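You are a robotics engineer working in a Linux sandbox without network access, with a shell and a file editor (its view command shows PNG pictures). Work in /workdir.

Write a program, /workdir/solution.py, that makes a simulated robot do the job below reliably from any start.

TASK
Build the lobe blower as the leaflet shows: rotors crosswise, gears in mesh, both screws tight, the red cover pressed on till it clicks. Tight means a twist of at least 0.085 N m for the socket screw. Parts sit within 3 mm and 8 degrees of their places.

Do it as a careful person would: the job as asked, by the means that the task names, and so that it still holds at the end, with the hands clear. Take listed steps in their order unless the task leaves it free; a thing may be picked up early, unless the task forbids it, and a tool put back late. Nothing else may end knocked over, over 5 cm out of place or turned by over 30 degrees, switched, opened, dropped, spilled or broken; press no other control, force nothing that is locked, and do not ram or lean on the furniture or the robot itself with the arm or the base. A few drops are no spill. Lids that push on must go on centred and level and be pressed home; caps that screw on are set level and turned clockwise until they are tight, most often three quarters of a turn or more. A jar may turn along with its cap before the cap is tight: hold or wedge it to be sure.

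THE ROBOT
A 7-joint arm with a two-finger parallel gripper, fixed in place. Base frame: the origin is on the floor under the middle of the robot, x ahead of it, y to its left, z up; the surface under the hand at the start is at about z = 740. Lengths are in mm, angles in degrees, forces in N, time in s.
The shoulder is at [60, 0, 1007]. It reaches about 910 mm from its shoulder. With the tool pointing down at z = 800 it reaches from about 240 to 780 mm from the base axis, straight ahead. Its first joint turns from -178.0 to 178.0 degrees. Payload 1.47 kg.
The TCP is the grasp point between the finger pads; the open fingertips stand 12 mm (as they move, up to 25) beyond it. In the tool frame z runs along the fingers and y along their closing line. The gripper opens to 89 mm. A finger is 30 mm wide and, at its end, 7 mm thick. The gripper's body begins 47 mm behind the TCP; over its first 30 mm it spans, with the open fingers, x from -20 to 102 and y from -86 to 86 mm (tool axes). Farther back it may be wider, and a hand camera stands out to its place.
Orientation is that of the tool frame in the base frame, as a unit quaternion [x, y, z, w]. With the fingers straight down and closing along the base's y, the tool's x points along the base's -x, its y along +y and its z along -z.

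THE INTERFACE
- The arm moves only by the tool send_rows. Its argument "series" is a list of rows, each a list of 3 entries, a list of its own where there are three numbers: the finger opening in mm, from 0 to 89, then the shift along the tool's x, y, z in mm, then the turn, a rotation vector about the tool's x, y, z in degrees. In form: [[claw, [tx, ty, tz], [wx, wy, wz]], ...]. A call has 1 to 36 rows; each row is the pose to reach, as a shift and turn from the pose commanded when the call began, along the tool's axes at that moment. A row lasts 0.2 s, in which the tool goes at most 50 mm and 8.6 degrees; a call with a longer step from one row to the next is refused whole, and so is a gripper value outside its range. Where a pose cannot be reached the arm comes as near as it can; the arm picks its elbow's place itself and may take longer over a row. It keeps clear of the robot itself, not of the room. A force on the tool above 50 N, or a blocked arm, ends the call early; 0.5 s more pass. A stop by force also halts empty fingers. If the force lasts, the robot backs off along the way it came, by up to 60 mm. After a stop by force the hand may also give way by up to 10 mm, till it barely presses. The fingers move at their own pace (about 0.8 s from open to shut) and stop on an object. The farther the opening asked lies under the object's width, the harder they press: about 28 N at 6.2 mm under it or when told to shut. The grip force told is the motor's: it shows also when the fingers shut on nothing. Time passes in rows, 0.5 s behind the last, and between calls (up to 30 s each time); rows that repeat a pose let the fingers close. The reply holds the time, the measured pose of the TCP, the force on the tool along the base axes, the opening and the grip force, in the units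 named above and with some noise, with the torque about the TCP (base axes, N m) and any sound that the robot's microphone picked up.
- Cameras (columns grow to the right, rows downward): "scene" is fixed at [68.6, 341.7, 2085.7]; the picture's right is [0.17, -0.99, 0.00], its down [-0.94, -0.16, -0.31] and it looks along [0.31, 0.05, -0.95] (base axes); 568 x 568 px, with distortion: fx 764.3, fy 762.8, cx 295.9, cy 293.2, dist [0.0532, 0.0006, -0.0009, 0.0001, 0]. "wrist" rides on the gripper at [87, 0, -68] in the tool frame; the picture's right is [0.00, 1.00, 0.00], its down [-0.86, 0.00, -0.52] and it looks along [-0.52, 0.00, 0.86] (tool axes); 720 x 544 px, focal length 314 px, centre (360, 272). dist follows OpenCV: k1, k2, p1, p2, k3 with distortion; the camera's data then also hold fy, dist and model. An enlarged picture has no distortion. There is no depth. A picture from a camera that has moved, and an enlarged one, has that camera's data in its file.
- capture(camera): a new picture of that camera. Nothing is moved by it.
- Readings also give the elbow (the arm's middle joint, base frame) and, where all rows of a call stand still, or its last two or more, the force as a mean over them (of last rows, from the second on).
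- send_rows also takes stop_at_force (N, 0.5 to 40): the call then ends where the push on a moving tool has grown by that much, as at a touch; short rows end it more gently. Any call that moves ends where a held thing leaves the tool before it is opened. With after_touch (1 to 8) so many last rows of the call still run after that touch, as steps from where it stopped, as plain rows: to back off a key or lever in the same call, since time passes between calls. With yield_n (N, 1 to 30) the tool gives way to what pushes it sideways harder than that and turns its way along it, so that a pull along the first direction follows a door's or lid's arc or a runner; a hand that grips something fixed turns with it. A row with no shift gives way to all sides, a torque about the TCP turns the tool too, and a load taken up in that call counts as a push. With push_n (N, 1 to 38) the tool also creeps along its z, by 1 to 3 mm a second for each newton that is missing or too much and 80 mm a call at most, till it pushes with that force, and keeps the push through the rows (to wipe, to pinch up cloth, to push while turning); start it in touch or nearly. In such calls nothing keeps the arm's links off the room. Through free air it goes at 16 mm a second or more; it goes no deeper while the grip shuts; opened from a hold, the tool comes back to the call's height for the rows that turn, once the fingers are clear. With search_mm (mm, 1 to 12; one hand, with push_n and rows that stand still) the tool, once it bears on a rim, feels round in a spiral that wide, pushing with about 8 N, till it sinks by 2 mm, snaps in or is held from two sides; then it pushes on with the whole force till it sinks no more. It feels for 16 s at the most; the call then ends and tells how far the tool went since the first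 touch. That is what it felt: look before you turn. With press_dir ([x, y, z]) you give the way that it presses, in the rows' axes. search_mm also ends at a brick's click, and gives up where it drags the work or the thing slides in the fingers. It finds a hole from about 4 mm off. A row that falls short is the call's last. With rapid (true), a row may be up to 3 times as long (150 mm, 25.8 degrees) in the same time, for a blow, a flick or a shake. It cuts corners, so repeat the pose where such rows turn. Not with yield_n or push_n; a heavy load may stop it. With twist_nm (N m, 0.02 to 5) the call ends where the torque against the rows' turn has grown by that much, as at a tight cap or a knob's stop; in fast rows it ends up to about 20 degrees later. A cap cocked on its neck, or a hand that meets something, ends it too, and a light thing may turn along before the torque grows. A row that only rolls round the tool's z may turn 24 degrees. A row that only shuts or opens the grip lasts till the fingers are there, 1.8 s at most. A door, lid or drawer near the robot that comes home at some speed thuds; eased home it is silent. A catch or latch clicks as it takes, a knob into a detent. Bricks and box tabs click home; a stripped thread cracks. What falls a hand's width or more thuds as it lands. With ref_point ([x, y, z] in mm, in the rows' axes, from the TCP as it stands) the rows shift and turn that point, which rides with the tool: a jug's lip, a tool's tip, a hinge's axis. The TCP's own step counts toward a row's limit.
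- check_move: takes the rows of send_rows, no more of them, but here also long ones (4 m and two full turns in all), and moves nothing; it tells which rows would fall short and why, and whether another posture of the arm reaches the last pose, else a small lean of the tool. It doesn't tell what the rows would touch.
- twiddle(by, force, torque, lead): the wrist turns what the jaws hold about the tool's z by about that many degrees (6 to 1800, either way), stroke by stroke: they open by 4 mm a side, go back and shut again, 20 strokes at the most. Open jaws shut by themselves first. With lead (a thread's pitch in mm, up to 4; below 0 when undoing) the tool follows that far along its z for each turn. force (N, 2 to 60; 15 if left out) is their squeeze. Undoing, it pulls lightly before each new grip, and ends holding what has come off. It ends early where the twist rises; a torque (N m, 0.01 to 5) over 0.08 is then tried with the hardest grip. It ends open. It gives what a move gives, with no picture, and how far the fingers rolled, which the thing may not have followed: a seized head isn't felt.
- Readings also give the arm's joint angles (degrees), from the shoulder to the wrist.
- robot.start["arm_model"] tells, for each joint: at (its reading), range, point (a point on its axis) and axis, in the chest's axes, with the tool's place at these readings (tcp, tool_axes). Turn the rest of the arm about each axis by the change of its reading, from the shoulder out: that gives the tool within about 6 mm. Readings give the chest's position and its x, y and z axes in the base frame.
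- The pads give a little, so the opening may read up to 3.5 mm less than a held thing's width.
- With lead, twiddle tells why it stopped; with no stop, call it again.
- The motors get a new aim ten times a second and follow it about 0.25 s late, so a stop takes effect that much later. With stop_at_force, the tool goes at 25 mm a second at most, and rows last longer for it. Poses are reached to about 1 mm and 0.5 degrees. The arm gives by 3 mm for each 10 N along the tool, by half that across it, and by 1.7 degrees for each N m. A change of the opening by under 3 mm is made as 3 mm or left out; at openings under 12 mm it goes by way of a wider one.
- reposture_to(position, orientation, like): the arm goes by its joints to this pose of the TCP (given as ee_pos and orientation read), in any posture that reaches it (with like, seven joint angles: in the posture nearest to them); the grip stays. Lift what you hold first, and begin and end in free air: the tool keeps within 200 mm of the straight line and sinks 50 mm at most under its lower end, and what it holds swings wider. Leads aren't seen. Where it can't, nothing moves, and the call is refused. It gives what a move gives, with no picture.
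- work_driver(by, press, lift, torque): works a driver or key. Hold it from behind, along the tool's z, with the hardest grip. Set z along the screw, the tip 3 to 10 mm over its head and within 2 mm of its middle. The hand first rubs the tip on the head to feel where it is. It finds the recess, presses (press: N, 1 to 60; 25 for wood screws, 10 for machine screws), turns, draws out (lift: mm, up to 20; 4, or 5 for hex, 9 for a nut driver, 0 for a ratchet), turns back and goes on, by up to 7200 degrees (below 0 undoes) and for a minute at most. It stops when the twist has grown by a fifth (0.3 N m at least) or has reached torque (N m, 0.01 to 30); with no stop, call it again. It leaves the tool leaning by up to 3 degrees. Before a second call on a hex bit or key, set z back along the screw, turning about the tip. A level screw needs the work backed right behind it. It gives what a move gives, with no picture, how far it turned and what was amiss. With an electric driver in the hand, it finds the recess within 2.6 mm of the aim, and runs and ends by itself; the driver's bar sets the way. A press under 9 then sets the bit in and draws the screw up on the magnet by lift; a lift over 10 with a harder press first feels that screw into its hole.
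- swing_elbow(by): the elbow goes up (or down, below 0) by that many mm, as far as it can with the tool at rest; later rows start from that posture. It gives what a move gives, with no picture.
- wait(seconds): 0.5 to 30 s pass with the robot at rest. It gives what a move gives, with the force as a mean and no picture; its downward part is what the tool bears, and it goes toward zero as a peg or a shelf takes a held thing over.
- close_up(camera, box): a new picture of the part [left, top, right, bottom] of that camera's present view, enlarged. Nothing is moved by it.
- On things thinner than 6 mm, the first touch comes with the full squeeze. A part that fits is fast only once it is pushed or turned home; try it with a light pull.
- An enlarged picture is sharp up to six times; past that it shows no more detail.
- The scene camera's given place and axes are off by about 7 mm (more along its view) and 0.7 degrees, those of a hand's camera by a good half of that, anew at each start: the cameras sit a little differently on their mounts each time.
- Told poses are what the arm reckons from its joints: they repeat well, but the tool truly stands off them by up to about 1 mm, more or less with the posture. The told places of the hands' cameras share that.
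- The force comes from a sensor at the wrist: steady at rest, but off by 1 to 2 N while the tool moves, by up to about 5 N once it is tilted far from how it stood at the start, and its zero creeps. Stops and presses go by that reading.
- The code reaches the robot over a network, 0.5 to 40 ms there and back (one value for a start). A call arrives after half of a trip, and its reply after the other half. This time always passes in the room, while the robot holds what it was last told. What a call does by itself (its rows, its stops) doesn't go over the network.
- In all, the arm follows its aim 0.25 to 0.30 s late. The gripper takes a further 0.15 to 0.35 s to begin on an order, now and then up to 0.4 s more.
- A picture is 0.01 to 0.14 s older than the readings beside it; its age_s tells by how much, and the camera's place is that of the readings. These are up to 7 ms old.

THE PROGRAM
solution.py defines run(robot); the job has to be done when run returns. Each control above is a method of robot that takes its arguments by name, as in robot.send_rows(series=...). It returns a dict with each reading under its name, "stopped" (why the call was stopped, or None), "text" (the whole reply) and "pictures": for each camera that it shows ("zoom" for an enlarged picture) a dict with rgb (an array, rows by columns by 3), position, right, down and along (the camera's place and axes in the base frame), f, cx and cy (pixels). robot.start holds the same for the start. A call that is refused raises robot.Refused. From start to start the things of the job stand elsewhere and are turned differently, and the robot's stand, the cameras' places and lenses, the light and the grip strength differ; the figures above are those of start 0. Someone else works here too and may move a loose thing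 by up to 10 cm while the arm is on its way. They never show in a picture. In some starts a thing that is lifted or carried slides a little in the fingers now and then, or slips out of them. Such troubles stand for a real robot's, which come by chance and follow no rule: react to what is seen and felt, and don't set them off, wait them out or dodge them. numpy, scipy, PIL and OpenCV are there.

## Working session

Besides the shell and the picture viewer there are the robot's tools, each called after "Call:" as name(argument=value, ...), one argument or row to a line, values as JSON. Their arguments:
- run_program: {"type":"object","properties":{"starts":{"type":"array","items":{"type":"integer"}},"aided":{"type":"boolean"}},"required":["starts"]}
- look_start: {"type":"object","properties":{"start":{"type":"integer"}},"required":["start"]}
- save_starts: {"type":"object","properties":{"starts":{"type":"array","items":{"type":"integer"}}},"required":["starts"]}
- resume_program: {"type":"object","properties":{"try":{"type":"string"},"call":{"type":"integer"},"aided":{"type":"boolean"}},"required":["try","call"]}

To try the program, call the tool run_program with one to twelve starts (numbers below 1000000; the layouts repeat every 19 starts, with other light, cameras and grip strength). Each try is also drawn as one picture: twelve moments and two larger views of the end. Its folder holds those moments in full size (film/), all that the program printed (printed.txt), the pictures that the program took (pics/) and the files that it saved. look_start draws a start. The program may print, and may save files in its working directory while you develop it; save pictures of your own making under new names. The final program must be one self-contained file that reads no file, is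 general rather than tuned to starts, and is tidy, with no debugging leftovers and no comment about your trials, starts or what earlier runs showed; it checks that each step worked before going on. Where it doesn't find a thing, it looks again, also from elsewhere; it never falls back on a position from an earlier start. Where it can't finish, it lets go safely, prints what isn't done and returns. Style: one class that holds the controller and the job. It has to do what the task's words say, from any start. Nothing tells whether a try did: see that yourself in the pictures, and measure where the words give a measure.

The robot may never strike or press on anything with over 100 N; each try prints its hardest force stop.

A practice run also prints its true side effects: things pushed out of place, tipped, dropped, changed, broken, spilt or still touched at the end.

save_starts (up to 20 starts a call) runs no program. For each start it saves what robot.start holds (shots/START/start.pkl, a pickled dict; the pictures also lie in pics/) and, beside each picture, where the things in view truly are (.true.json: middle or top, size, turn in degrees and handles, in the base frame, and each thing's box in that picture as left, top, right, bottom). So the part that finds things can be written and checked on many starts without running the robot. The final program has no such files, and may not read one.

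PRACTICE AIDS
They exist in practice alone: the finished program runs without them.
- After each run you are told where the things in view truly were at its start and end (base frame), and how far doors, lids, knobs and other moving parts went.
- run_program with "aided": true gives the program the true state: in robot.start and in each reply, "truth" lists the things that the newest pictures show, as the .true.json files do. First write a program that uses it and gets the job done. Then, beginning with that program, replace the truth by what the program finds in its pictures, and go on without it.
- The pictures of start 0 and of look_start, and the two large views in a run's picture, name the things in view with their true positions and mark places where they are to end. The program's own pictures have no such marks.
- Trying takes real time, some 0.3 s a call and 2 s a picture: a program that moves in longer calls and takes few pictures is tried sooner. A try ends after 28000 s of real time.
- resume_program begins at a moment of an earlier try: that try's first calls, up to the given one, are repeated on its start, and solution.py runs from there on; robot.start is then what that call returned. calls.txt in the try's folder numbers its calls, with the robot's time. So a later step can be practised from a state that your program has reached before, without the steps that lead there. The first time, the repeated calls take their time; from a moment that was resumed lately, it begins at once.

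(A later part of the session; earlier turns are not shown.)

View /workdir/pics/m.png

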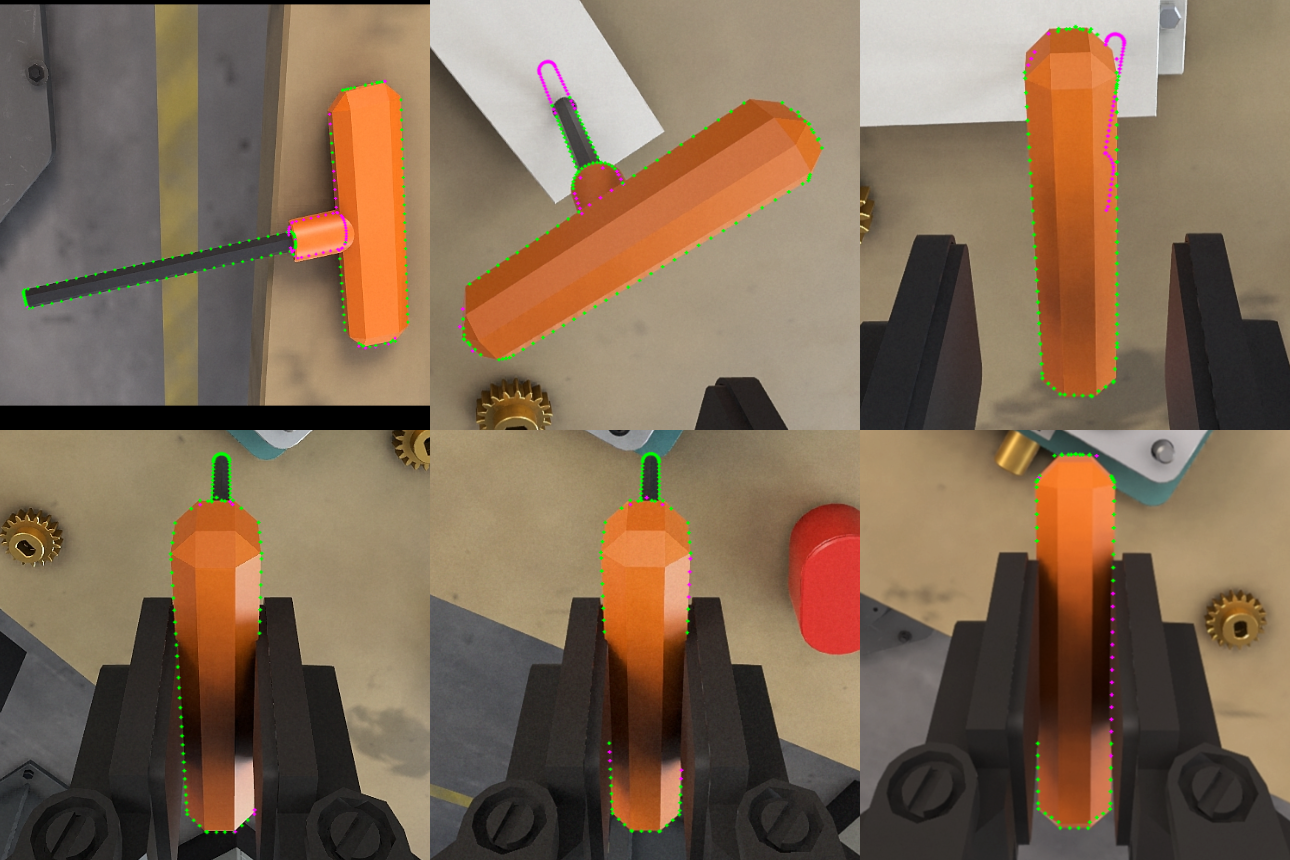

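```bash
cd /workdir; ls; ls dev src; wc -l src/*.py; cat src/a_geom.py src/b_models.py
```

```text
dev
pics
runs
shots
solution.py
src
src_022
start0
dev:
ba.py
build.sh
dbg.py
dry.py
e1.py
e2.py
e3.py
e4.py
e5.py
eye5.pkl
k1.py
kin_t.py
lg.sh
lib0.py
lie.py
lie2.py
log.py
meas.py
meas2.py
mont.py
off.py
pv.py
s0.py
s1.py
s2.py
s3.py
s4.py
slips.py
sub.py
t1.py
t2.py
t3.py
t4.py
t5.py
v0.py
x1.py
x2.py
x3.py
x4.py
x5.py
x6.py
x7.py
xlib.py

src:
a_geom.py
b_models.py
c_vision.py
d_search.py
e_class.py
f_look.py
g_job.py
h_run.py
  236 src/a_geom.py
  121 src/b_models.py
  191 src/c_vision.py
  234 src/d_search.py
  308 src/e_class.py
  197 src/f_look.py
  351 src/g_job.py
    4 src/h_run.py
 1642 total
"""Builds the lobe blower with the arm, its wrist camera and its force sensor.

Lengths are in mm, angles in degrees and forces in N. Poses are 4 x 4 matrices in the robot's base
frame. A part's own frame lies in the middle of its foot, with z up and x along its length.
"""
import re
from functools import lru_cache
from itertools import islice, product
from types import SimpleNamespace

import cv2
import numpy as np
from numpy.linalg import inv, norm
from scipy.ndimage import gaussian_filter1d
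from scipy.optimize import least_squares
from scipy.spatial import cKDTree
from scipy.spatial.transform import Rotation

# ------------------------------------------------------------------------------------ poses

UP = np.array([0.0, 0.0, 1.0])
CRUISE = 105.0  # the hand and its load travel this high over the bench, above every loose part


def frame(shift=(0, 0, 0), turn=(0, 0, 0)):
    """The pose with this place and this rotation vector."""
    pose = np.eye(4)
    pose[:3, :3] = cv2.Rodrigues(np.radians(np.array(turn, float)))[0]
    pose[:3, 3] = shift
    return pose


def flat(x=0.0, y=0.0, z=0.0, yaw=0.0):
    return frame((x, y, z), (0, 0, yaw))


def shifted(pose, by):
    pose = pose.copy()
    pose[:3, 3] += by
    return pose


def moved(pose, points):
    return np.asarray(points, float) @ pose[:3, :3].T + pose[:3, 3]


def turn_of(pose):
    return Rotation.from_matrix(pose[:3, :3]).as_rotvec(degrees=True)


def yaw_of(pose):
    return np.degrees(np.arctan2(pose[1, 0], pose[0, 0]))


def tilt_of(pose):
    return np.degrees(np.arccos(np.clip(pose[2, 2], -1, 1)))


def wrap(angle, period=360):
    return (angle + period / 2) % period - period / 2


def unit(vectors):
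    return vectors / np.maximum(norm(vectors, axis=-1, keepdims=True), 1e-9)


def heading(angle):
    return np.array([np.cos(np.radians(angle)), np.sin(np.radians(angle)), 0.0])


def apart(first, second):
    """Distance and angle between two poses."""
    step = inv(first) @ second
    return norm(step[:3, 3]), norm(turn_of(step))


def offset_of(pose, origin):
    """Shift (mm) and turn (rad) from one pose to another, in base axes."""
    return np.r_[pose[:3, 3] - origin[:3, 3], np.radians(turn_of(pose @ inv(origin)))]


def with_offset(pose, offset):
    turned = frame(turn=np.degrees(offset[3:])) @ pose
    turned[:3, 3] = pose[:3, 3] + offset[:3]
    return turned


def between(first, second, share):
    step = inv(first) @ second
    return first @ frame(step[:3, 3] * share, turn_of(step) * share)


# -------------------------------------------------------------------------------------- arm

SHOULDER = np.array([60.0, 0.0, 1007.0])
UPPER_ARM, FOREARM = 297.67, 351.16
FINGERS_DOWN = frame(turn=(180, 0, 0))
EYE = frame((86.5, 0, -67.9)) @ frame(turn=(0, -31.1, 0)) @ flat(yaw=90)


def posture(tool):
    """Joint angles, elbow and wrist for a tool pose with the elbow up; None if it is out of reach."""
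    x, z = tool[:3, 0], tool[:3, 2]
    flange = tool[:3, 3] - 246.8 * z - SHOULDER
    forearm = unit(flange * (1, 1, 0))
    for _ in range(10):
        offset = unit(forearm - z * (forearm @ z))
        wrist = flange - 76 * offset
        span = np.clip(norm(wrist), 100, UPPER_ARM + FOREARM - 0.01)
        aim = np.degrees(np.arctan2(np.hypot(*wrist[:2]), wrist[2]))
        excess = UPPER_ARM ** 2 - FOREARM ** 2
        upper = aim - np.degrees(np.arccos((span ** 2 + excess) / (2 * UPPER_ARM * span)))
        lower = aim + np.degrees(np.arccos((span ** 2 - excess) / (2 * FOREARM * span))) + 12.75
        swivel = np.degrees(np.arctan2(wrist[1], wrist[0]))
        out = heading(swivel)
        forearm = out * np.sin(np.radians(lower)) + UP * np.cos(np.radians(lower))
    side = np.array([-out[1], out[0], 0])
    joints = np.array([
        swivel, upper - 10.16, 0, lower - upper + 10.16,
        np.degrees(np.arctan2(z @ side, z @ np.cross(side, forearm))),
        np.degrees(np.arccos(np.clip(forearm @ z, -1, 1))),
        np.degrees(np.arctan2(-offset @ tool[:3, 1], offset @ x))])
    if (not 150 < norm(wrist) < UPPER_ARM + FOREARM - 6 or abs(swivel) > 108 or joints[3] > 177
            or abs(joints[4]) > 110 or not 14 < joints[5] < 150 or abs(joints[6]) > 158
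            or offset @ unit(forearm - z * (forearm @ z)) < 0.9999):
        return None
    elbow = UPPER_ARM * (out * np.sin(np.radians(upper)) + UP * np.cos(np.radians(upper)))
    return SimpleNamespace(joints=joints, elbow=SHOULDER + elbow, wrist=SHOULDER + wrist)


def compliance(tool):
    """How far the TCP shifts (mm) and turns (rad) for each N and N mm on it, in base axes."""
    give = np.diag([0, 0, 0.13, 0, 0, 0])
    for pivot, softness in ((SHOULDER, 1.95e-6), (moved(tool, (0, 0, -246.8)), 4.2e-6)):
        lever = np.r_[np.cross(np.eye(3), tool[:3, 3] - pivot).T, np.eye(3)]
        give = give + softness * lever @ lever.T
    return give


def polar(tool):
    """A tool pose as azimuth, radius, height, spin and two angles of lean, seen from the shoulder."""
    x, y = tool[:2, 3] - SHOULDER[:2]
    azimuth = np.degrees(np.arctan2(y, x))
    local = flat(yaw=-azimuth) @ tool @ FINGERS_DOWN
    lean = unit(np.cross(UP, local[:3, 2])) * tilt_of(local)
    spin = yaw_of(frame(turn=-lean) @ local)
    return np.array([azimuth, np.hypot(x, y), tool[2, 3], spin, lean[0], lean[1]])


def from_polar(azimuth, radius, height, spin, lean_x=0.0, lean_y=0.0):
    return (flat(*SHOULDER[:2], 0, azimuth) @ frame((radius, 0, height), (lean_x, lean_y, 0))
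            @ flat(yaw=spin) @ FINGERS_DOWN)


# ----------------------------------------------------------------------------------- solids


def block(half_x, half_y, radius, low, high, x=0.0, y=0.0):
    """An upright prism whose outline is a rectangle with round corners."""
    return (x, y, half_x, half_y, radius, low, high)


def disc(radius, low, high, x=0.0, y=0.0):
    return block(radius, radius, radius, low, high, x, y)


def gap(points, solids):
    """Distance of each point from the nearest solid, negative inside."""
    x, y, half_x, half_y, radius, low, high = np.asarray(solids, float).T
    along = abs(points[..., :1] - x) - half_x + radius
    across = abs(points[..., 1:2] - y) - half_y + radius
    side = (np.hypot(np.maximum(along, 0), np.maximum(across, 0))
            + np.minimum(np.maximum(along, across), 0) - radius)
    end = np.maximum(low - points[..., 2:], points[..., 2:] - high)
    outside = np.hypot(np.maximum(side, 0), np.maximum(end, 0))
    return (outside + np.minimum(np.maximum(side, end), 0)).min(-1)


def outline(solid, step=4.0, arc=9):
    """Points and outward normals round a prism, counter-clockwise."""
    x, y, half_x, half_y, radius = solid[:5]
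    points, normals = [], []
    for quarter, (a, b) in enumerate([(half_x, half_y), (half_y, half_x)] * 2):
        count = int(2 * (b - radius) / step)
        run = ((np.arange(count) + 0.5) / max(count, 1) * 2 - 1) * (b - radius)
        angles = np.r_[np.zeros(count), (np.arange(arc) + 0.5) / arc * np.pi / 2]
        normal = np.c_[np.cos(angles), np.sin(angles), 0 * angles]
        inner = np.c_[np.full(count + arc, a - radius), np.r_[run, np.full(arc, b - radius)], 0 * angles]
        points.append(moved(flat(x, y, 0, 90 * quarter), inner + radius * normal))
        normals.append(moved(flat(yaw=90 * quarter), normal))
    return np.vstack(points), np.vstack(normals)


def skin(solids, step=5.0):
    """Points on the sides and tops of some solids."""
    points = []
    for solid in solids:
        x, y, half_x, half_y, radius, low, high = solid
        rim = outline(solid, step, 2 + int(radius / step))[0]
        points += [rim + z * UP for z in np.linspace(low, high, 2 + int((high - low) / step / 1.5))]
        top = np.array(list(product(x + np.arange(step - half_x, half_x, step * 1.5),
                                    y + np.arange(step - half_y, half_y, step * 1.5), [high])))
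        if len(top):
            points.append(top[gap(top, [solid]) < 0.01])
    return np.vstack(points)


def fingertip(opening):
    """How far the fingertips stand beyond the TCP."""
    return np.sqrt(55 ** 2 - (opening / 2 - 9) ** 2) - 29.9


@lru_cache(maxsize=None)
def hand(opening):
    """The fingers, and with some room to spare their links, the body and the camera, in tool axes."""
    tip, half = fingertip(opening), opening / 2
    reach = np.interp(opening, [8, 22, 58, 89], [53, 59, 72, 82]) + 6
    height = np.interp(opening, [8, 22, 58, 89], [-38, -42, -53, -66]) + 8
    solids = []
    for side in (-1, 1):
        for half_x, inner, outer, low, high in (
                (15.5, half, half + 7, tip - 39, tip),
                (7.5, half + 7, half + 14, tip - 45, tip - 8),
                (16, half, half + 21, -70, tip - 37),
                (16, half, (half + 21 + reach) / 2, -80, (tip - 37 + height) / 2),
                (16, half, reach, -95, height)):
            solids.append(block(half_x, (outer - inner) / 2, 0.5, low, high, 0, side * (inner + outer) / 2))
    return np.array(solids + [
        block(28, 53, 5, -100, -43), block(41, 54, 10, -155, -95), block(17, 30, 3, -123, -77, -46),
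        block(22, 19, 3, -103, -61, 88), block(38, 19, 3, -132, -90, 55), disc(52, -290, -150)])


def corners(solids):
    x, y, half_x, half_y, _, low, high = np.asarray(solids, float).T
    return np.stack([np.c_[x + a * half_x, y + b * half_y, z]
                     for a, b, z in product((-1, 1), (-1, 1), (low, high))], 1)


# ------------------------------------------------------------------------------------ parts

# Weights on the logarithms of red, green and blue that rise by about one from outside an edge to
# inside it. ANY takes an edge of any colour.
RED, BLUE, TEAL = (1.6, -1.6, 0), (-1.3, 0, 1.3), (-3, 3, 0)
BRASS, GREY, DARK, ANY = (0.5, 3, -3.5), (-4, 0, 4), (-0.6, -0.6, -0.6), (0, 0, 0)
ORANGE, NOT_RED, NOT_TEAL = (1.2, 0, -1.2), (-1.6, 1.6, 0), (3, -3, 0)

PITCH = 16.0
DOWEL_HOLES = ((-53, 15), (53, -15))
SCREW_HOLES = ((-53, -15), (53, 15))
AXES = ((-PITCH, 0), (PITCH, 0))


def wall(solid, colour, chamfer=0.5, shape=None, pose=np.eye(4)):
    """An outer wall, which shows an edge wherever it stands against what lies behind it."""
    points, normals = shape or outline(solid)
    return SimpleNamespace(points=points, normals=normals, low=solid[5], high=solid[6], chamfer=chamfer,
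                           colour=colour, pose=pose)


def mark(solid, colour, shape=None):
    """An edge on the top of a solid that shows from everywhere above it."""
    points, normals = shape or outline(solid, arc=4 if solid[4] < 6 else 9)
    return SimpleNamespace(points=points + solid[6] * UP, normals=normals, colour=colour, pose=np.eye(4))


def underneath(marks):
    """The same marks on a part's foot."""
    return [SimpleNamespace(points=line.points * (1, -1, 0), normals=line.normals * (1, -1, 0), colour=line.colour,
                            pose=frame((0, 0, 0.4), (180, 0, 0))) for line in marks]


def holes(places, radius, height, colour=DARK):
    return [mark(disc(radius, 0, height, x, y), colour) for x, y in places]


def normals_of(points):
    return unit(np.cross(np.roll(points, -1, 0) - np.roll(points, 1, 0), UP))


def lobes():
    """The rotor's outline: cycloids on the pitch circle, less half a millimetre."""
    roll = (np.arange(64) + 0.5) * np.pi / 32 - np.pi / 4
    outer = 20 * np.exp(1j * roll) + 4 * np.exp(5j * roll)
    inner = 12 * np.exp(1j * roll) - 4 * np.exp(-3j * roll)
    curve = np.where(np.cos(2 * roll) > 0, outer, inner)
    points = np.c_[curve.real, curve.imag, 0 * roll]
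    return points - 0.5 * normals_of(points), normals_of(points)


def octagon(width):
    """The outline of the key's handle."""
    normals = np.repeat([heading(angle) for angle in range(0, 360, 45)], 4, axis=0)
    return width * (normals / 2 + np.tile([-0.2, -0.07, 0.07, 0.2], 8)[:, None] * np.cross(UP, normals)), normals


def teeth():
    """Two points on each flank of the gear's 18 teeth."""
    points, normals = [], []
    for tooth, side, (x, y, slope) in product(range(18), (-1, 1), ((15.3, 1.2, 12), (16.5, 0.8, 28))):
        points.append(moved(flat(yaw=20 * tooth), (x, side * y, 0)))
        normals.append(heading(20 * tooth + side * (90 - slope)))
    return np.array(points), np.array(normals)


def model(solids, walls, marks=(), period=0):
    """A kind of thing; period is the turn after which it looks the same, 0 for a round one."""
    solids = np.array(solids, float)
    box = corners(solids).reshape(-1, 3)
    size = norm(np.ptp(box, axis=0))
    return SimpleNamespace(solids=solids, walls=walls, marks=list(marks), period=period, size=size,
                           height=box[:, 2].max(), points=skin(solids, np.clip(size / 50, 3, 10)))


def rack(half_x, half_y, height):
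    body, flange = block(half_x, half_y, 0.5, 0, height), block(half_x + 10, half_y, 0.5, 0, 6)
    return model([body, flange], [wall(body, GREY, 0), wall(flange, GREY, 0)], period=180)


def models():
    slab, pad = block(80, 50, 10, 0, 25), block(64.7, 28.7, 9, 0, 25)
    casing, plate, boss = block(65, 29, 9, 0, 37), block(65, 29, 9, 0, 10), block(35.5, 19.5, 19.5, 10, 18)
    bearing, dowel, cover = disc(11, 0, 15), disc(4, 0, 72), block(39, 23, 23, 0, 38)
    shank, head, hub = disc(3, 0, 55), disc(5, 55, 61), disc(10, 9, 17)
    lobe, shaft = disc(11.5, 11.5, 47.5, 12), disc(5, 47.5, 72)
    bit, sleeve, handle = disc(2.7, 0, 81), disc(5.5, 81, 100), block(36.5, 7, 4.1, 100, 114)
    card = block(215, 162, 1, -2, 0)
    return {
        "base": model(
            [slab, block(8, 71, 1, 4, 21)], [wall(slab, TEAL, 0.7)],
            [mark(pad, NOT_TEAL)] + holes(AXES, 11.22, 24.45) + holes(DOWEL_HOLES, 4.2, 24.45)
            + holes(SCREW_HOLES, 3.2, 24.45), 180),
        "bearing": model(
            [bearing], [wall(bearing, ANY, 0.8)], holes([(0, 0)], 9.15, 14.8, RED) + holes([(0, 0)], 7.15, 14.8, NOT_RED)),
        "dowel": model([dowel], [wall(dowel, ANY, 1.2)], holes([(0, 0)], 2.8, 72, ANY)),
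        "casing": model([casing], [wall(casing, BLUE, 0.7)], holes(DOWEL_HOLES + SCREW_HOLES, 4.3, 36.5), 180),
        "rotor": model(
            [lobe, disc(11.5, 11.5, 47.5, -12), block(12, 7.5, 0.5, 11.5, 47.5), disc(5, 0, 91)],
            [wall(lobe, DARK, 0.5, lobes()), wall(shaft, ANY, 0), wall(block(4.9, 3.5, 1.8, 74, 91), ANY, 1)], period=180),
        "head plate": model(
            [plate, boss], [wall(plate, GREY, 0.7)], holes(DOWEL_HOLES, 4.3, 9.5) + holes(SCREW_HOLES, 3.4, 9.5), 180),
        "screw": model([shank, head], [wall(shank, DARK, 0.5), wall(head, DARK, 0.5)]),
        "gear": model(
            [disc(17.4, 0, 9), hub], [],
            [mark(disc(17.4, 0, 9), BRASS, teeth()), mark(disc(9.8, 0, 16.8), ANY),
             mark(block(5.3, 3.75, 2, 0, 16.6), DARK, outline(block(5.3, 3.75, 2, 0, 0), 0.8, 1))], 180),
        "cover": model([cover], [wall(cover, RED, 0.7)], period=180),
        "dowel rack": rack(110, 28, 17),
        "screw rack": rack(75, 20, 32),
        "key": model(
            [bit, sleeve, handle],
            [wall(bit, DARK, 0.4), wall(sleeve, ORANGE, 2),
             wall(disc(7, -36.5, 36.5), ORANGE, 3.5, octagon(14), frame((0, 0, 107), (0, 90, 0)))], period=180),
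        "leaflet": model([card], [wall(card, GREY, 0)], period=180),
    }


MODELS = models()
```

```bash
cd /workdir; cat src/c_vision.py src/d_search.py
```

```text
# ----------------------------------------------------------------------------------- vision

LENS = SimpleNamespace(focal=313.5, centre=np.array([360.0, 272.0]), size=np.array([720.0, 544.0]))
TAN = np.array([0.14, -0.24, 5.2])


def hues(log):
    """The logarithms of red to green, of blue to green, and of green."""
    return np.stack([log[..., 0] - log[..., 1], log[..., 2] - log[..., 1], log[..., 1]], -1)


def make_view(picture, tool, hidden=()):
    """A wrist picture with the tool's pose; hidden lists the posed solids that may stand in the way."""
    log = np.log(picture["rgb"].astype(np.float32) + 20)
    colours = hues(log[::4, ::4]).reshape(-1, 3)
    tan = colours[((colours > (0.02, -0.55, 4.3)) & (colours < (0.35, -0.1, 9))).all(1)]
    return SimpleNamespace(log=log, focal=picture["f"], centre=np.array([picture["cx"], picture["cy"]]) - 0.5,
                           tool=tool, hidden=list(hidden), bench=np.median(tan, axis=0) if len(tan) > 1200 else TAN)


def project(view, camera, points):
    """Pixels of points for a camera at this pose in the points' own frame."""
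    local = (points - camera[:3, 3]) @ camera[:3, :3]
    return local[..., :2] / np.maximum(local[..., 2:], 1e-3) * view.focal + view.centre


def sample(image, pixels):
    """The picture's values at a 2-d array of pixels; NaN outside it."""
    pixels = np.clip(pixels, -9, 9999).astype(np.float32)
    return cv2.remap(image, pixels, None, cv2.INTER_LINEAR, borderMode=cv2.BORDER_CONSTANT,
                     borderValue=(np.nan,) * 4)


def wall_edges(side, eye):
    """Points, tangents and outward directions of a wall's silhouette as seen from eye."""
    points, normals, cut = side.points, side.normals, side.chamfer
    profile = [(cut, side.low), (0, side.low + cut), (0, side.high - cut), (cut, side.high)]
    faces = [(0, -1), (1, -1), (1, 0), (1, 1), (0, 1)]
    found = []
    for (inset, z), below, above in zip(profile, faces, faces[1:]):
        rim = points - inset * normals + z * UP
        first, second = (normals * out + UP * up for out, up in (below, above))
        keep = (((eye - rim) * first).sum(1) > 0) != (((eye - rim) * second).sum(1) > 0)
        found.append((rim[keep], np.cross(UP, normals[keep]), (first + second)[keep]))
    facing = ((eye - points) * normals).sum(1)
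    heights = np.linspace(side.low + cut + 1, side.high - cut - 1, 2 + int((side.high - side.low) / 3))
    for index in np.nonzero(facing * np.roll(facing, 1) < 0)[0]:
        share = facing[index] / (facing[index] - facing[index - 1])
        point = points[index] + share * (points[index - 1] - points[index])
        normal = normals[index] + share * (normals[index - 1] - normals[index])
        found.append((point + heights[:, None] * UP, np.tile(UP, (len(heights), 1)),
                      np.tile(normal, (len(heights), 1))))
    return [np.vstack(column) for column in zip(*found)]


def in_sight(points, eye, hidden, margin):
    """Which points have a free line to the eye past the posed solids."""
    free = np.ones(len(points), bool)
    ray = eye - points
    length = norm(ray, axis=1)[:, None]
    for pose, solids in hidden:
        box = moved(pose, corners(solids).reshape(-1, 3))
        middle, radius = box.mean(0), norm(box - box.mean(0), axis=1).max()
        closest = ((middle - points) * ray).sum(1)[:, None] / length
        near = free & (norm(points + ray * closest / length - middle, axis=1) < radius + margin)
        if near.any():
            steps = np.linspace(np.maximum(closest[near, 0] - radius, 0),
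                                np.clip(closest[near, 0] + radius, 0, length[near, 0] - 25), 40).T
            line = points[near, None] + (ray / length)[near, None] * steps[..., None]
            free[near] = gap(moved(inv(pose), line), solids).min(1) > margin
    return free


def edges_of(kind, pose, camera, hidden=()):
    """The edges of a thing that a camera can see: points, outward normals and colours, in its own frame."""
    shape, eye = MODELS[kind], moved(inv(pose), camera[:3, 3])
    found = [(*wall_edges(side, moved(inv(side.pose), eye)), side) for side in shape.walls]
    found += [(line.points, np.cross(UP, line.normals), line.normals, line)
              for line in shape.marks if moved(inv(line.pose), eye)[2] > line.points[0, 2] + 0.25 * norm(eye)]
    if not found:
        return SimpleNamespace(points=np.zeros((0, 3)), normals=np.zeros((0, 3)), colours=np.zeros((0, 3)))
    points = np.vstack([moved(part[3].pose, part[0]) for part in found])
    tangents, outward = (np.vstack([part[k] @ part[3].pose[:3, :3].T for part in found]) for k in (1, 2))
    colours = np.vstack([np.tile(part[3].colour, (len(part[0]), 1)) for part in found])
    normals = unit(np.cross(tangents, eye - points))
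    normals *= np.sign((normals * outward).sum(1))[:, None]
    keep = in_sight(points + 0.7 * normals, eye, [(np.eye(4), shape.solids)], -0.9)
    keep[keep] = in_sight(moved(pose, points[keep]), camera[:3, 3], hidden, 0.6)
    return SimpleNamespace(points=points[keep], normals=normals[keep], colours=colours[keep])


def contrast(step, colours):
    """How well steps in log colour, from outside to inside, suit the edges' colours."""
    return np.where(colours.any(-1), (step * colours).sum(-1), 2.5 * norm(step, axis=-1))


def match(view, eye, kind, pose, shifts, depth):
    """How well a thing's edges suit the picture (1 at best) and what share of them it shows, at some shifts."""
    camera = view.tool @ eye
    edges = edges_of(kind, pose, camera, view.hidden)
    if len(edges.points) < 8:
        return np.zeros(len(shifts)), np.zeros(len(shifts))
    every = slice(None, None, 1 + len(edges.points) // 120)
    inside, outside = (
        sample(view.log, project(view, camera, moved(pose, (edges.points + way * edges.normals)[every])
                                 + shifts[:, None])) for way in (-depth, depth))
    score = np.clip(contrast(inside - outside, edges.colours[every]), -0.5, 1)
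    return np.nan_to_num(score).mean(1), np.isfinite(score).mean(1)


def trace(view, eye, kind, pose, reach):
    """Finds each edge of a thing in the picture, up to reach mm from where the pose puts it."""
    camera = view.tool @ eye
    edges = edges_of(kind, pose, camera, view.hidden)
    if len(edges.points) < 8:
        return None
    local = inv(pose) @ camera
    start = project(view, local, edges.points)
    across = np.cross(edges.normals, unit(local[:3, 3] - edges.points))
    along = unit(project(view, local, edges.points + 0.05 * across) - start)
    normal = np.c_[along[:, 1], -along[:, 0]]
    scale = ((project(view, local, edges.points + 0.05 * edges.normals) - start) * normal).sum(1) / 0.05
    normal, scale = normal * np.sign(scale)[:, None], np.maximum(abs(scale), 1e-3)
    span = np.ceil(min(reach * np.median(scale), 60)) + 4
    steps = np.arange(-span, span + 0.1, 0.5)
    line = start[:, None] + steps[:, None] * normal[:, None]
    profile = sum(sample(view.log, line + side * along[:, None]) for side in (-1, 0, 1)) / 3
    slope = contrast(-9 * gaussian_filter1d(profile, 2.4, axis=1, order=1, mode="nearest"), edges.colours[:, None])
    seen = np.isfinite(slope).all(1)
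    if seen.sum() < 8:
        return None
    slope = np.nan_to_num(slope)
    peak = (slope[:, 1:-1] >= slope[:, :-2]) & (slope[:, 1:-1] >= slope[:, 2:])
    merit = peak * np.sqrt(np.maximum(slope[:, 1:-1], 0)) * np.exp(-(steps[1:-1] / span) ** 2)
    best, rows = merit.argmax(1) + 1, np.arange(len(start))
    before, top, after = (slope[rows, best + k] for k in (-1, 0, 1))
    offset = steps[best] + 0.25 * (before - after) / np.minimum(before - 2 * top + after, -1e-6)
    weight = np.clip(top * 2.5, 0, 1) * (merit.max(1) > 0)
    return SimpleNamespace(view=view, points=edges.points[seen], pixels=(start + offset[:, None] * normal)[seen],
                           normals=(normal / scale[:, None])[seen], weights=weight[seen])


def misses(traced, eye, pose):
    """How far, in mm, the traced edges lie from where a pose puts them."""
    pixels = project(traced.view, inv(pose) @ traced.view.tool @ eye, traced.points)
    return ((pixels - traced.pixels) * traced.normals).sum(1)


def soften(residuals, scale):
    """Residuals whose squares sum to a loss that gives little weight to those beyond scale."""
    return np.sign(residuals) * np.sqrt(np.log1p((residuals / scale) ** 2))


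def fit(views, eye, kind, pose, spread, reaches=(3, 1.5, 0.7), pivot=np.eye(4)):
    """Fits a thing's pose to its edges, and tells the share of them that agree.

    spread tells how far it may well lie from the given pose, as shifts and turns in the frame pivot of
    the thing."""
    spread, change, traces = np.array(spread, float), np.zeros(6), []

    def posed(change):
        return pose @ pivot @ frame(*(change * spread).reshape(2, 3)) @ inv(pivot)

    for reach in reaches:
        traces = [t for t in (trace(view, eye, kind, posed(change), reach) for view in views) if t]
        if not traces:
            return pose, 0.0
        change = least_squares(lambda c: np.concatenate(
            [c] + [t.weights * soften(misses(t, eye, posed(c)), 0.3 * reach) for t in traces]), change,
            max_nfev=12).x
    agree = [(abs(misses(t, eye, posed(change))) < 0.4) & (t.weights > 0.4) for t in traces]
    return posed(change), np.concatenate(agree).mean()


def fit_eye(views, eye, pose):
    """Fits the camera's mount and the base's pose together to views of the base from several sides."""
    spread, change = np.array([5, 5, 5, 0.5, 0.5, 0.5, 20, 20, 5, 0.1, 0.1, 5]), np.zeros(12)
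    poses = [fit([view], eye, "base", pose, (8, 8, 4, 0.5, 0.5, 3), (8, 5, 3, 1.5, 0.7))[0] for view in views]
    traces = [t for t in (trace(view, eye, "base", own, 0.7) for view, own in zip(views, poses)) if t]

    def posed(change):
        mount, place = (change * spread).reshape(2, 2, 3)
        return eye @ frame(*mount), pose @ frame(*place)

    for scale in (5, 1, 0.4):
        change = least_squares(lambda c: np.concatenate(
            [c] + [t.weights * soften(misses(t, *posed(c)), scale) for t in traces]), change, max_nfev=20).x
    errors = np.concatenate([abs(misses(t, *posed(change))) for t in traces] or [[np.inf]])
    return (*posed(change), np.median(errors))


# ----------------------------------------------------------------------------------- search

# The height at which a standing thing shows its colour best, and that colour against the bench's:
# the logarithms of red to green, of blue to green, and of green.
LOOKS = {
    "bench": (0, (0, 0, 0)),
    "leaflet": (1, (-0.1, 0.2, 0.05)),
    "base": (24, (-0.42, 0.2, 0)),
    "dowel rack": (16, (-0.12, 0.19, 0.3)),
    "screw rack": (31, (-0.12, 0.19, 0.3)),
    "key": (112, (0.3, -0.25, -0.05)),
    "casing": (36, (-0.51, 0.62, -0.2)),
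    "cover": (37, (0.92, 0.13, -0.7)),
    "head plate": (9, (-0.12, 0.23, 0.15)),
    "rotor": (45, (-0.12, 0.26, -0.7)),
    "gear": (8, (0.08, -0.3, -0.35)),
    "bearing": (14, (0.08, 0.19, -0.2)),
    "dowel": (60, (-0.1, 0.2, -0.1)),
    "screw": (50, (-0.12, 0.26, -1.0)),
}
STANDS = {"leaflet": frame((0, 0, 134), (55, 0, 0)), "key": flat(z=5), "dowel": flat(z=5), "screw": flat(z=5)}
LYING = {
    "dowel": [frame((0, 36, 4), (90, 0, 0))],
    "screw": [frame((0, 30, 3), (88, 0, 0))],
    "rotor": [frame((0, 40, 11.5), (90, 0, 0))],
    "key": [frame((0, 80, 2.6), (87.6, 0, 0))],
    "bearing": [frame((0, 7.5, 11), (90, 0, 0))],
}
BENCH = ((-100, 1000), (-800, 1000))


def likeness(views, eye, kind, points):
    """How much the pictures agree, from 0 to 1, that a grid of points has the colour of a kind."""
    colour, total, weights = np.array(LOOKS[kind][1]), 0.0, 1e-13
    width = np.array([1, 1, 0]) * (0.07 + 0.3 * norm(colour[:2])) + (0, 0, 0.55)
    for view in views:
        camera = view.tool @ eye
        seen = hues(sample(view.log, project(view, camera, points))) - view.bench
        tint = np.exp(-(((seen - colour) / width) ** 2).sum(-1))
        weight = np.isfinite(tint) / ((points - camera[:3, 3]) ** 2).sum(-1) ** 2
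        total, weights = total + np.nan_to_num(tint) * weight, weights + weight
    return total / weights


def stencil(kind, rest, height, step):
    """Points that should show a thing's colour and points round them that shouldn't, as it rests on the bench."""
    if kind == "leaflet":
        card = moved(rest, list(product(np.arange(-255, 256, 10), np.arange(-155, 50, 40), [0]))).round(3)
        inside = abs(card[:, 0]) < 215
        return card[inside], np.vstack([card[~inside], card[card[:, 2] < 9] - (0, 18, 0)])
    ticks = np.arange(-MODELS[kind].size - 12, MODELS[kind].size + 12, step / 2)
    plane = np.stack(np.meshgrid(ticks, ticks, [height]), -1)[:, :, 0]
    inside = gap(moved(inv(rest), plane), MODELS[kind].solids) < 0
    away = cv2.distanceTransform((~inside).astype(np.uint8), cv2.DIST_L2, 3) * step / 2
    return plane[inside], plane[(away > step) & (away < 3 * step + 3)]


def patches(views, eye, kind, rest, height, table, area):
    """Poses within an area, likeliest first, at which a patch has a kind's colour and shape.

    rest is how the thing lies on the bench, and height how far over the bench it is looked for."""
    shape = MODELS[kind]
    step = 8 if kind == "leaflet" else np.clip(shape.size / 40, 2, 5)
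    grid = np.stack(np.meshgrid(*(np.arange(*span, step) for span in area), [table], indexing="ij"), -1)[:, :, 0]
    inside, ring = stencil(kind, rest, height, step)
    points = np.vstack([inside, ring])
    weights = np.r_[np.full(len(inside), 1 / len(inside)), np.full(len(ring), -1 / len(ring))]
    layers = {z: likeness(views, eye, kind, grid + z * UP).astype(np.float32) for z in np.unique(points[:, 2])}
    half = int(norm(points[:, :2], axis=1).max() / step) + 1
    yaws = np.arange(0, max(shape.period, 1) if tilt_of(rest) < 1 else 360, np.clip(900 / shape.size, 3, 15))
    scores = np.zeros((len(yaws), *grid.shape[:2]), np.float32)
    for (score, yaw), (z, layer) in product(zip(scores, yaws), layers.items()):
        kernel, level = np.zeros((2 * half + 1, 2 * half + 1)), points[:, 2] == z
        cells = (moved(flat(yaw=yaw), points[level])[:, :2] / step).round().astype(int) + half
        np.add.at(kernel, tuple(cells.T), weights[level])
        score += cv2.filter2D(layer, -1, kernel, borderType=cv2.BORDER_REPLICATE)
    best = scores.max(0)
    peaks = np.argwhere((best == cv2.dilate(best, np.ones((9, 9)))) & (best > 0.05))
    return sorted(((best[i, j], flat(*grid[i, j], yaws[scores[:, i, j].argmax()]) @ rest) for i, j in peaks),
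                  key=lambda patch: -patch[0])


def align(views, eye, kind, pose, reach, turns=(0,), step=None):
    """The pose nearby, shifted on the level and turned, at which the edges suit the pictures best, and how well."""
    step = step or reach / 5
    ticks = np.arange(-reach, reach + step / 2, step)
    shifts = np.array(list(product(ticks, ticks, [0])))
    weights = np.array([norm((view.tool @ eye)[:3, 3] - pose[:3, 3]) ** -4 for view in views])
    best = (-1.0, pose)
    for turn in turns:
        turned = with_offset(pose, np.r_[np.zeros(5), np.radians(turn)])
        total, seen = np.tensordot(weights, [match(view, eye, kind, turned, shifts, max(0.7 * step, 0.4))
                                             for view in views], 1)
        scores = total / np.maximum(seen, 0.6 * weights.max())
        best = max(best, (scores.max(), shifted(turned, shifts[scores.argmax()])), key=lambda found: found[0])
    return best


def overlap(kind, pose, other):
    """Whether a thing at a pose would stand where another does, as seen from above."""
    first, second = moved(pose, MODELS[kind].points), moved(other.pose, MODELS[other.kind].points)
    hulls = [cv2.convexHull(points[:, :2].astype(np.float32)) for points in (first, second)]
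    return cv2.intersectConvexConvex(*hulls)[0] > 0.4 * min(map(cv2.contourArea, hulls))


def candidates(views, eye, kind, table, area, others, rest=None, count=5):
    """Things of a kind that the pictures show within an area and clear of the others, best first."""
    standing = rest is None
    rest = STANDS.get(kind, np.eye(4)) if standing else rest
    height = LOOKS[kind][0] if standing else np.median(moved(rest, MODELS[kind].points)[:, 2])
    shape, found = MODELS[kind], []
    for likely, pose in patches(views, eye, kind, rest, height, table, area):
        if len(found) >= count:
            break
        rim = moved(pose, MODELS[kind].points)
        rim = (rim[rim[:, 2] < rim[:, 2].min() + 3] * (1, 1, 0) + table * UP)[::4]
        around = np.array([rim + 45 * heading(angle) for angle in range(0, 360, 45)])
        if (any(overlap(kind, pose, other) for other in others + found)
                or likeness(views, eye, "bench", around).max(0).mean() < 0.3):
            continue
        reach = np.clip(shape.size / 15, 7, 35)
        turn = np.clip(600 / shape.size, 2, 7) * (shape.period > 0 or not standing)
        for share in (1, 0.35):
            score, pose = align(views, eye, kind, pose, reach * share, np.unique(np.arange(-2, 3) * turn * share))
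        found.append(SimpleNamespace(kind=kind, pose=pose, merit=score * np.sqrt(likely), score=score, likely=likely))
    return sorted(found, key=lambda thing: -thing.merit)


def pins(views, eye, kind, rack):
    """Dowels or screws that stand along the middle of a rack, best first."""
    length, found = MODELS[rack.kind].solids[0, 2], []
    tries = [align(views, eye, kind, rack.pose @ flat(x) @ STANDS[kind], 6) for x in np.arange(10 - length, length, 10)]
    for score, pose in sorted(tries, key=lambda attempt: -attempt[0]):
        if all(apart(pose, other.pose)[0] > 15 for other in found):
            found.append(SimpleNamespace(kind=kind, pose=pose, merit=score / 2))
    return found


def out_side(views, eye, pose):
    """1 if the base's OUT label, which has more ink than IN, lies on its +y side, else -1."""
    label = np.stack(np.meshgrid(np.arange(-9.5, 9.6, 0.25), np.arange(37, 45, 0.25), [25]), -1)[:, :, 0]
    votes = []
    for view in views:
        ink = [sample(view.log, project(view, inv(pose) @ view.tool @ eye, label * (1, side, 1)))[..., 1]
               for side in (1, -1)]
        shares = [(patch < np.percentile(patch, 85) - 0.35).mean() for patch in ink]
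        votes.append(shares[0] - shares[1] if np.isfinite(ink).all() else 0)
    return 1 if np.sign(votes).sum() >= 0 else -1


# ------------------------------------------------------------------------------------- plan

STOCK = {"leaflet": 1, "base": 1, "dowel rack": 1, "screw rack": 1, "key": 1, "dowel": 2, "screw": 2, "casing": 1,
         "cover": 1, "head plate": 1, "rotor": 2, "gear": 2, "bearing": 4}
RACKS = {"dowel": "dowel rack", "screw": "screw rack", "key": "screw rack"}
ANY_TURN, BOTH_WAYS = range(0, 360, 15), (0, 180)
LEANS = (0, 7, 14, 21, 28, 35, 42, 50)


def grasps(turns, width, low, fit_lean, places=(0,), leans=LEANS, corner=8):
    """Ways to hold a part where it is this wide, with the fingertips' lower corner this far above its foot.

    Those that lean by more than fit_lean only serve to bring the part nearer or to stand it up."""
    found = []
    for x, turn, lean in product(places, turns, sorted({side * lean for lean in leans for side in (-1, 1)})):
        slope, aside = np.radians(lean), np.clip(lean / 2, -corner, corner)
        tips = flat(x, 0, low + 15 * abs(np.sin(slope)), turn) @ frame((-aside * np.cos(slope), 0, 0), (0, lean, 0))
        found.append(SimpleNamespace(grip=inv(tips @ FINGERS_DOWN @ flat(z=-fingertip(width))), width=width,
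                                     cost=abs(lean) / 2.5, fits=abs(lean) <= fit_lean, raises=False))
    return found


def lifts(width, depth, heights, leans=(42, 50, 60, 75, 90)):
    """Ways to hold a part that lies with its y axis up, the fingertips' lower corner this deep under its axis."""
    found = []
    for height, lean, turn in product(heights, leans, BOTH_WAYS):
        tips = frame((0, -depth, height), (-lean, 0, 0)) @ flat(0, 15, 0, 90 + turn)
        found.append(SimpleNamespace(grip=inv(tips @ FINGERS_DOWN @ flat(z=-fingertip(width))), width=width,
                                     cost=(110 - lean) / 5, fits=False, raises=lean <= 50))
    return found


GRASPS = {
    "bearing": grasps(ANY_TURN, 22, 7, 7, leans=LEANS[:2]) + grasps(ANY_TURN, 22, 3, -1) + lifts(22, 9, (14,), (35, 45)) + lifts(22, 9, (22,), (90,)),
    "dowel": grasps(ANY_TURN, 8, 42, 50) + lifts(8, 2.9, (52, 66)),
    "casing": (grasps(BOTH_WAYS, 58, 12, 21) + grasps(BOTH_WAYS, 58, 6, -1, (-25, 25), LEANS[2:])
               + grasps((90, 270), 30, 23, -1, (-50, 50), (42, 50), 15)),
    "rotor": grasps(ANY_TURN, 10, 58, 35) + lifts(47, 9, (40,)) + lifts(10, 9, (80,)),
    "head plate": (grasps(BOTH_WAYS, 58, 2, 7) + grasps(BOTH_WAYS, 58, 2, -1, (-20, 20), LEANS[1:])
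                   + grasps((90, 270), 71, 11, -1, corner=13)),
    "screw": grasps(ANY_TURN, 10, 52, 50) + lifts(10, 3.9, (58,)) + lifts(6, 2.6, (45,), (75, 90)),
    "gear": grasps(ANY_TURN, 20, 10, 7, corner=11),
    "cover": grasps(BOTH_WAYS, 46, 18, 21) + grasps((90, 270), 78, 14, -1),
    "key": grasps(BOTH_WAYS, 14, 97, 50) + lifts(73, 5.8, (107,), (35, 45, 60)) + lifts(11, 4.6, (96,), (90,)),
}


def step(kind, place, foot, gates, turn=0, let_go=None, feel=6, push=7, tips=None, twist=0):
    """Where a part goes on the base, with the heights of its foot.

    gates: heights at which it has to find a hole or a pin; let_go: where the fingers leave it; feel and
    push: the forces that it may take at a gate and at the end; tips: the opening with which the
    fingertips press it home; twist: the turn that is tried when it sticks."""
    return SimpleNamespace(kind=kind, seat=flat(*place, foot, turn), drop=flat(*place, let_go or foot, turn),
                           gates=gates, feel=feel, push=push, tips=tips, twist=twist, part=None)


def plan():
    """The leaflet's steps: those before the screws, the screws, and those after them."""
    crosswise = list(zip(AXES, (0, 90)))
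    return (
        [step("bearing", axis, 10, (26,), let_go=19.5, feel=13, push=15, tips=0) for axis in AXES]
        + [step("dowel", hole, 10, (25.5,), push=22, tips=0) for hole in DOWEL_HOLES]
        + [step("casing", (0, 0), 25, (82,), push=9, twist=1)]
        + [step("rotor", axis, 13, (51, 25), turn, twist=3) for axis, turn in crosswise]
        + [step("head plate", (0, 0), 62, (104, 85, 81), push=9, twist=1)],
        [step("screw", hole, 17, (72,), let_go=22.5) for hole in SCREW_HOLES],
        [step("bearing", axis, 72, (104, 86), let_go=77, push=12, tips=13) for axis in AXES]
        + [step("gear", axis, 87, (104, 96), turn, twist=6) for axis, turn in crosswise]
        + [step("cover", (0, 0), 72, (104, 80), push=15, tips=0, twist=2)])


def nudges(twist, wide):
    """Shifts and turns to try, the smallest first, when a part doesn't find its way in."""
    turns = [flat(yaw=share * twist) for share in (1, -1, 2, -2)] if twist else []
    near = [flat(*1.1 * heading(angle)) for angle in (0, 180, 60, 240, 120, 300)]
    far = [flat(*2.2 * heading(angle)) for angle in range(0, 360, 36)] if wide else []
    return [np.eye(4)] + turns[:2] + near + turns[2:] + far


TIGHT = 150.0  # N mm; the screws need 85
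KEY_SWEEP = 105.0
```

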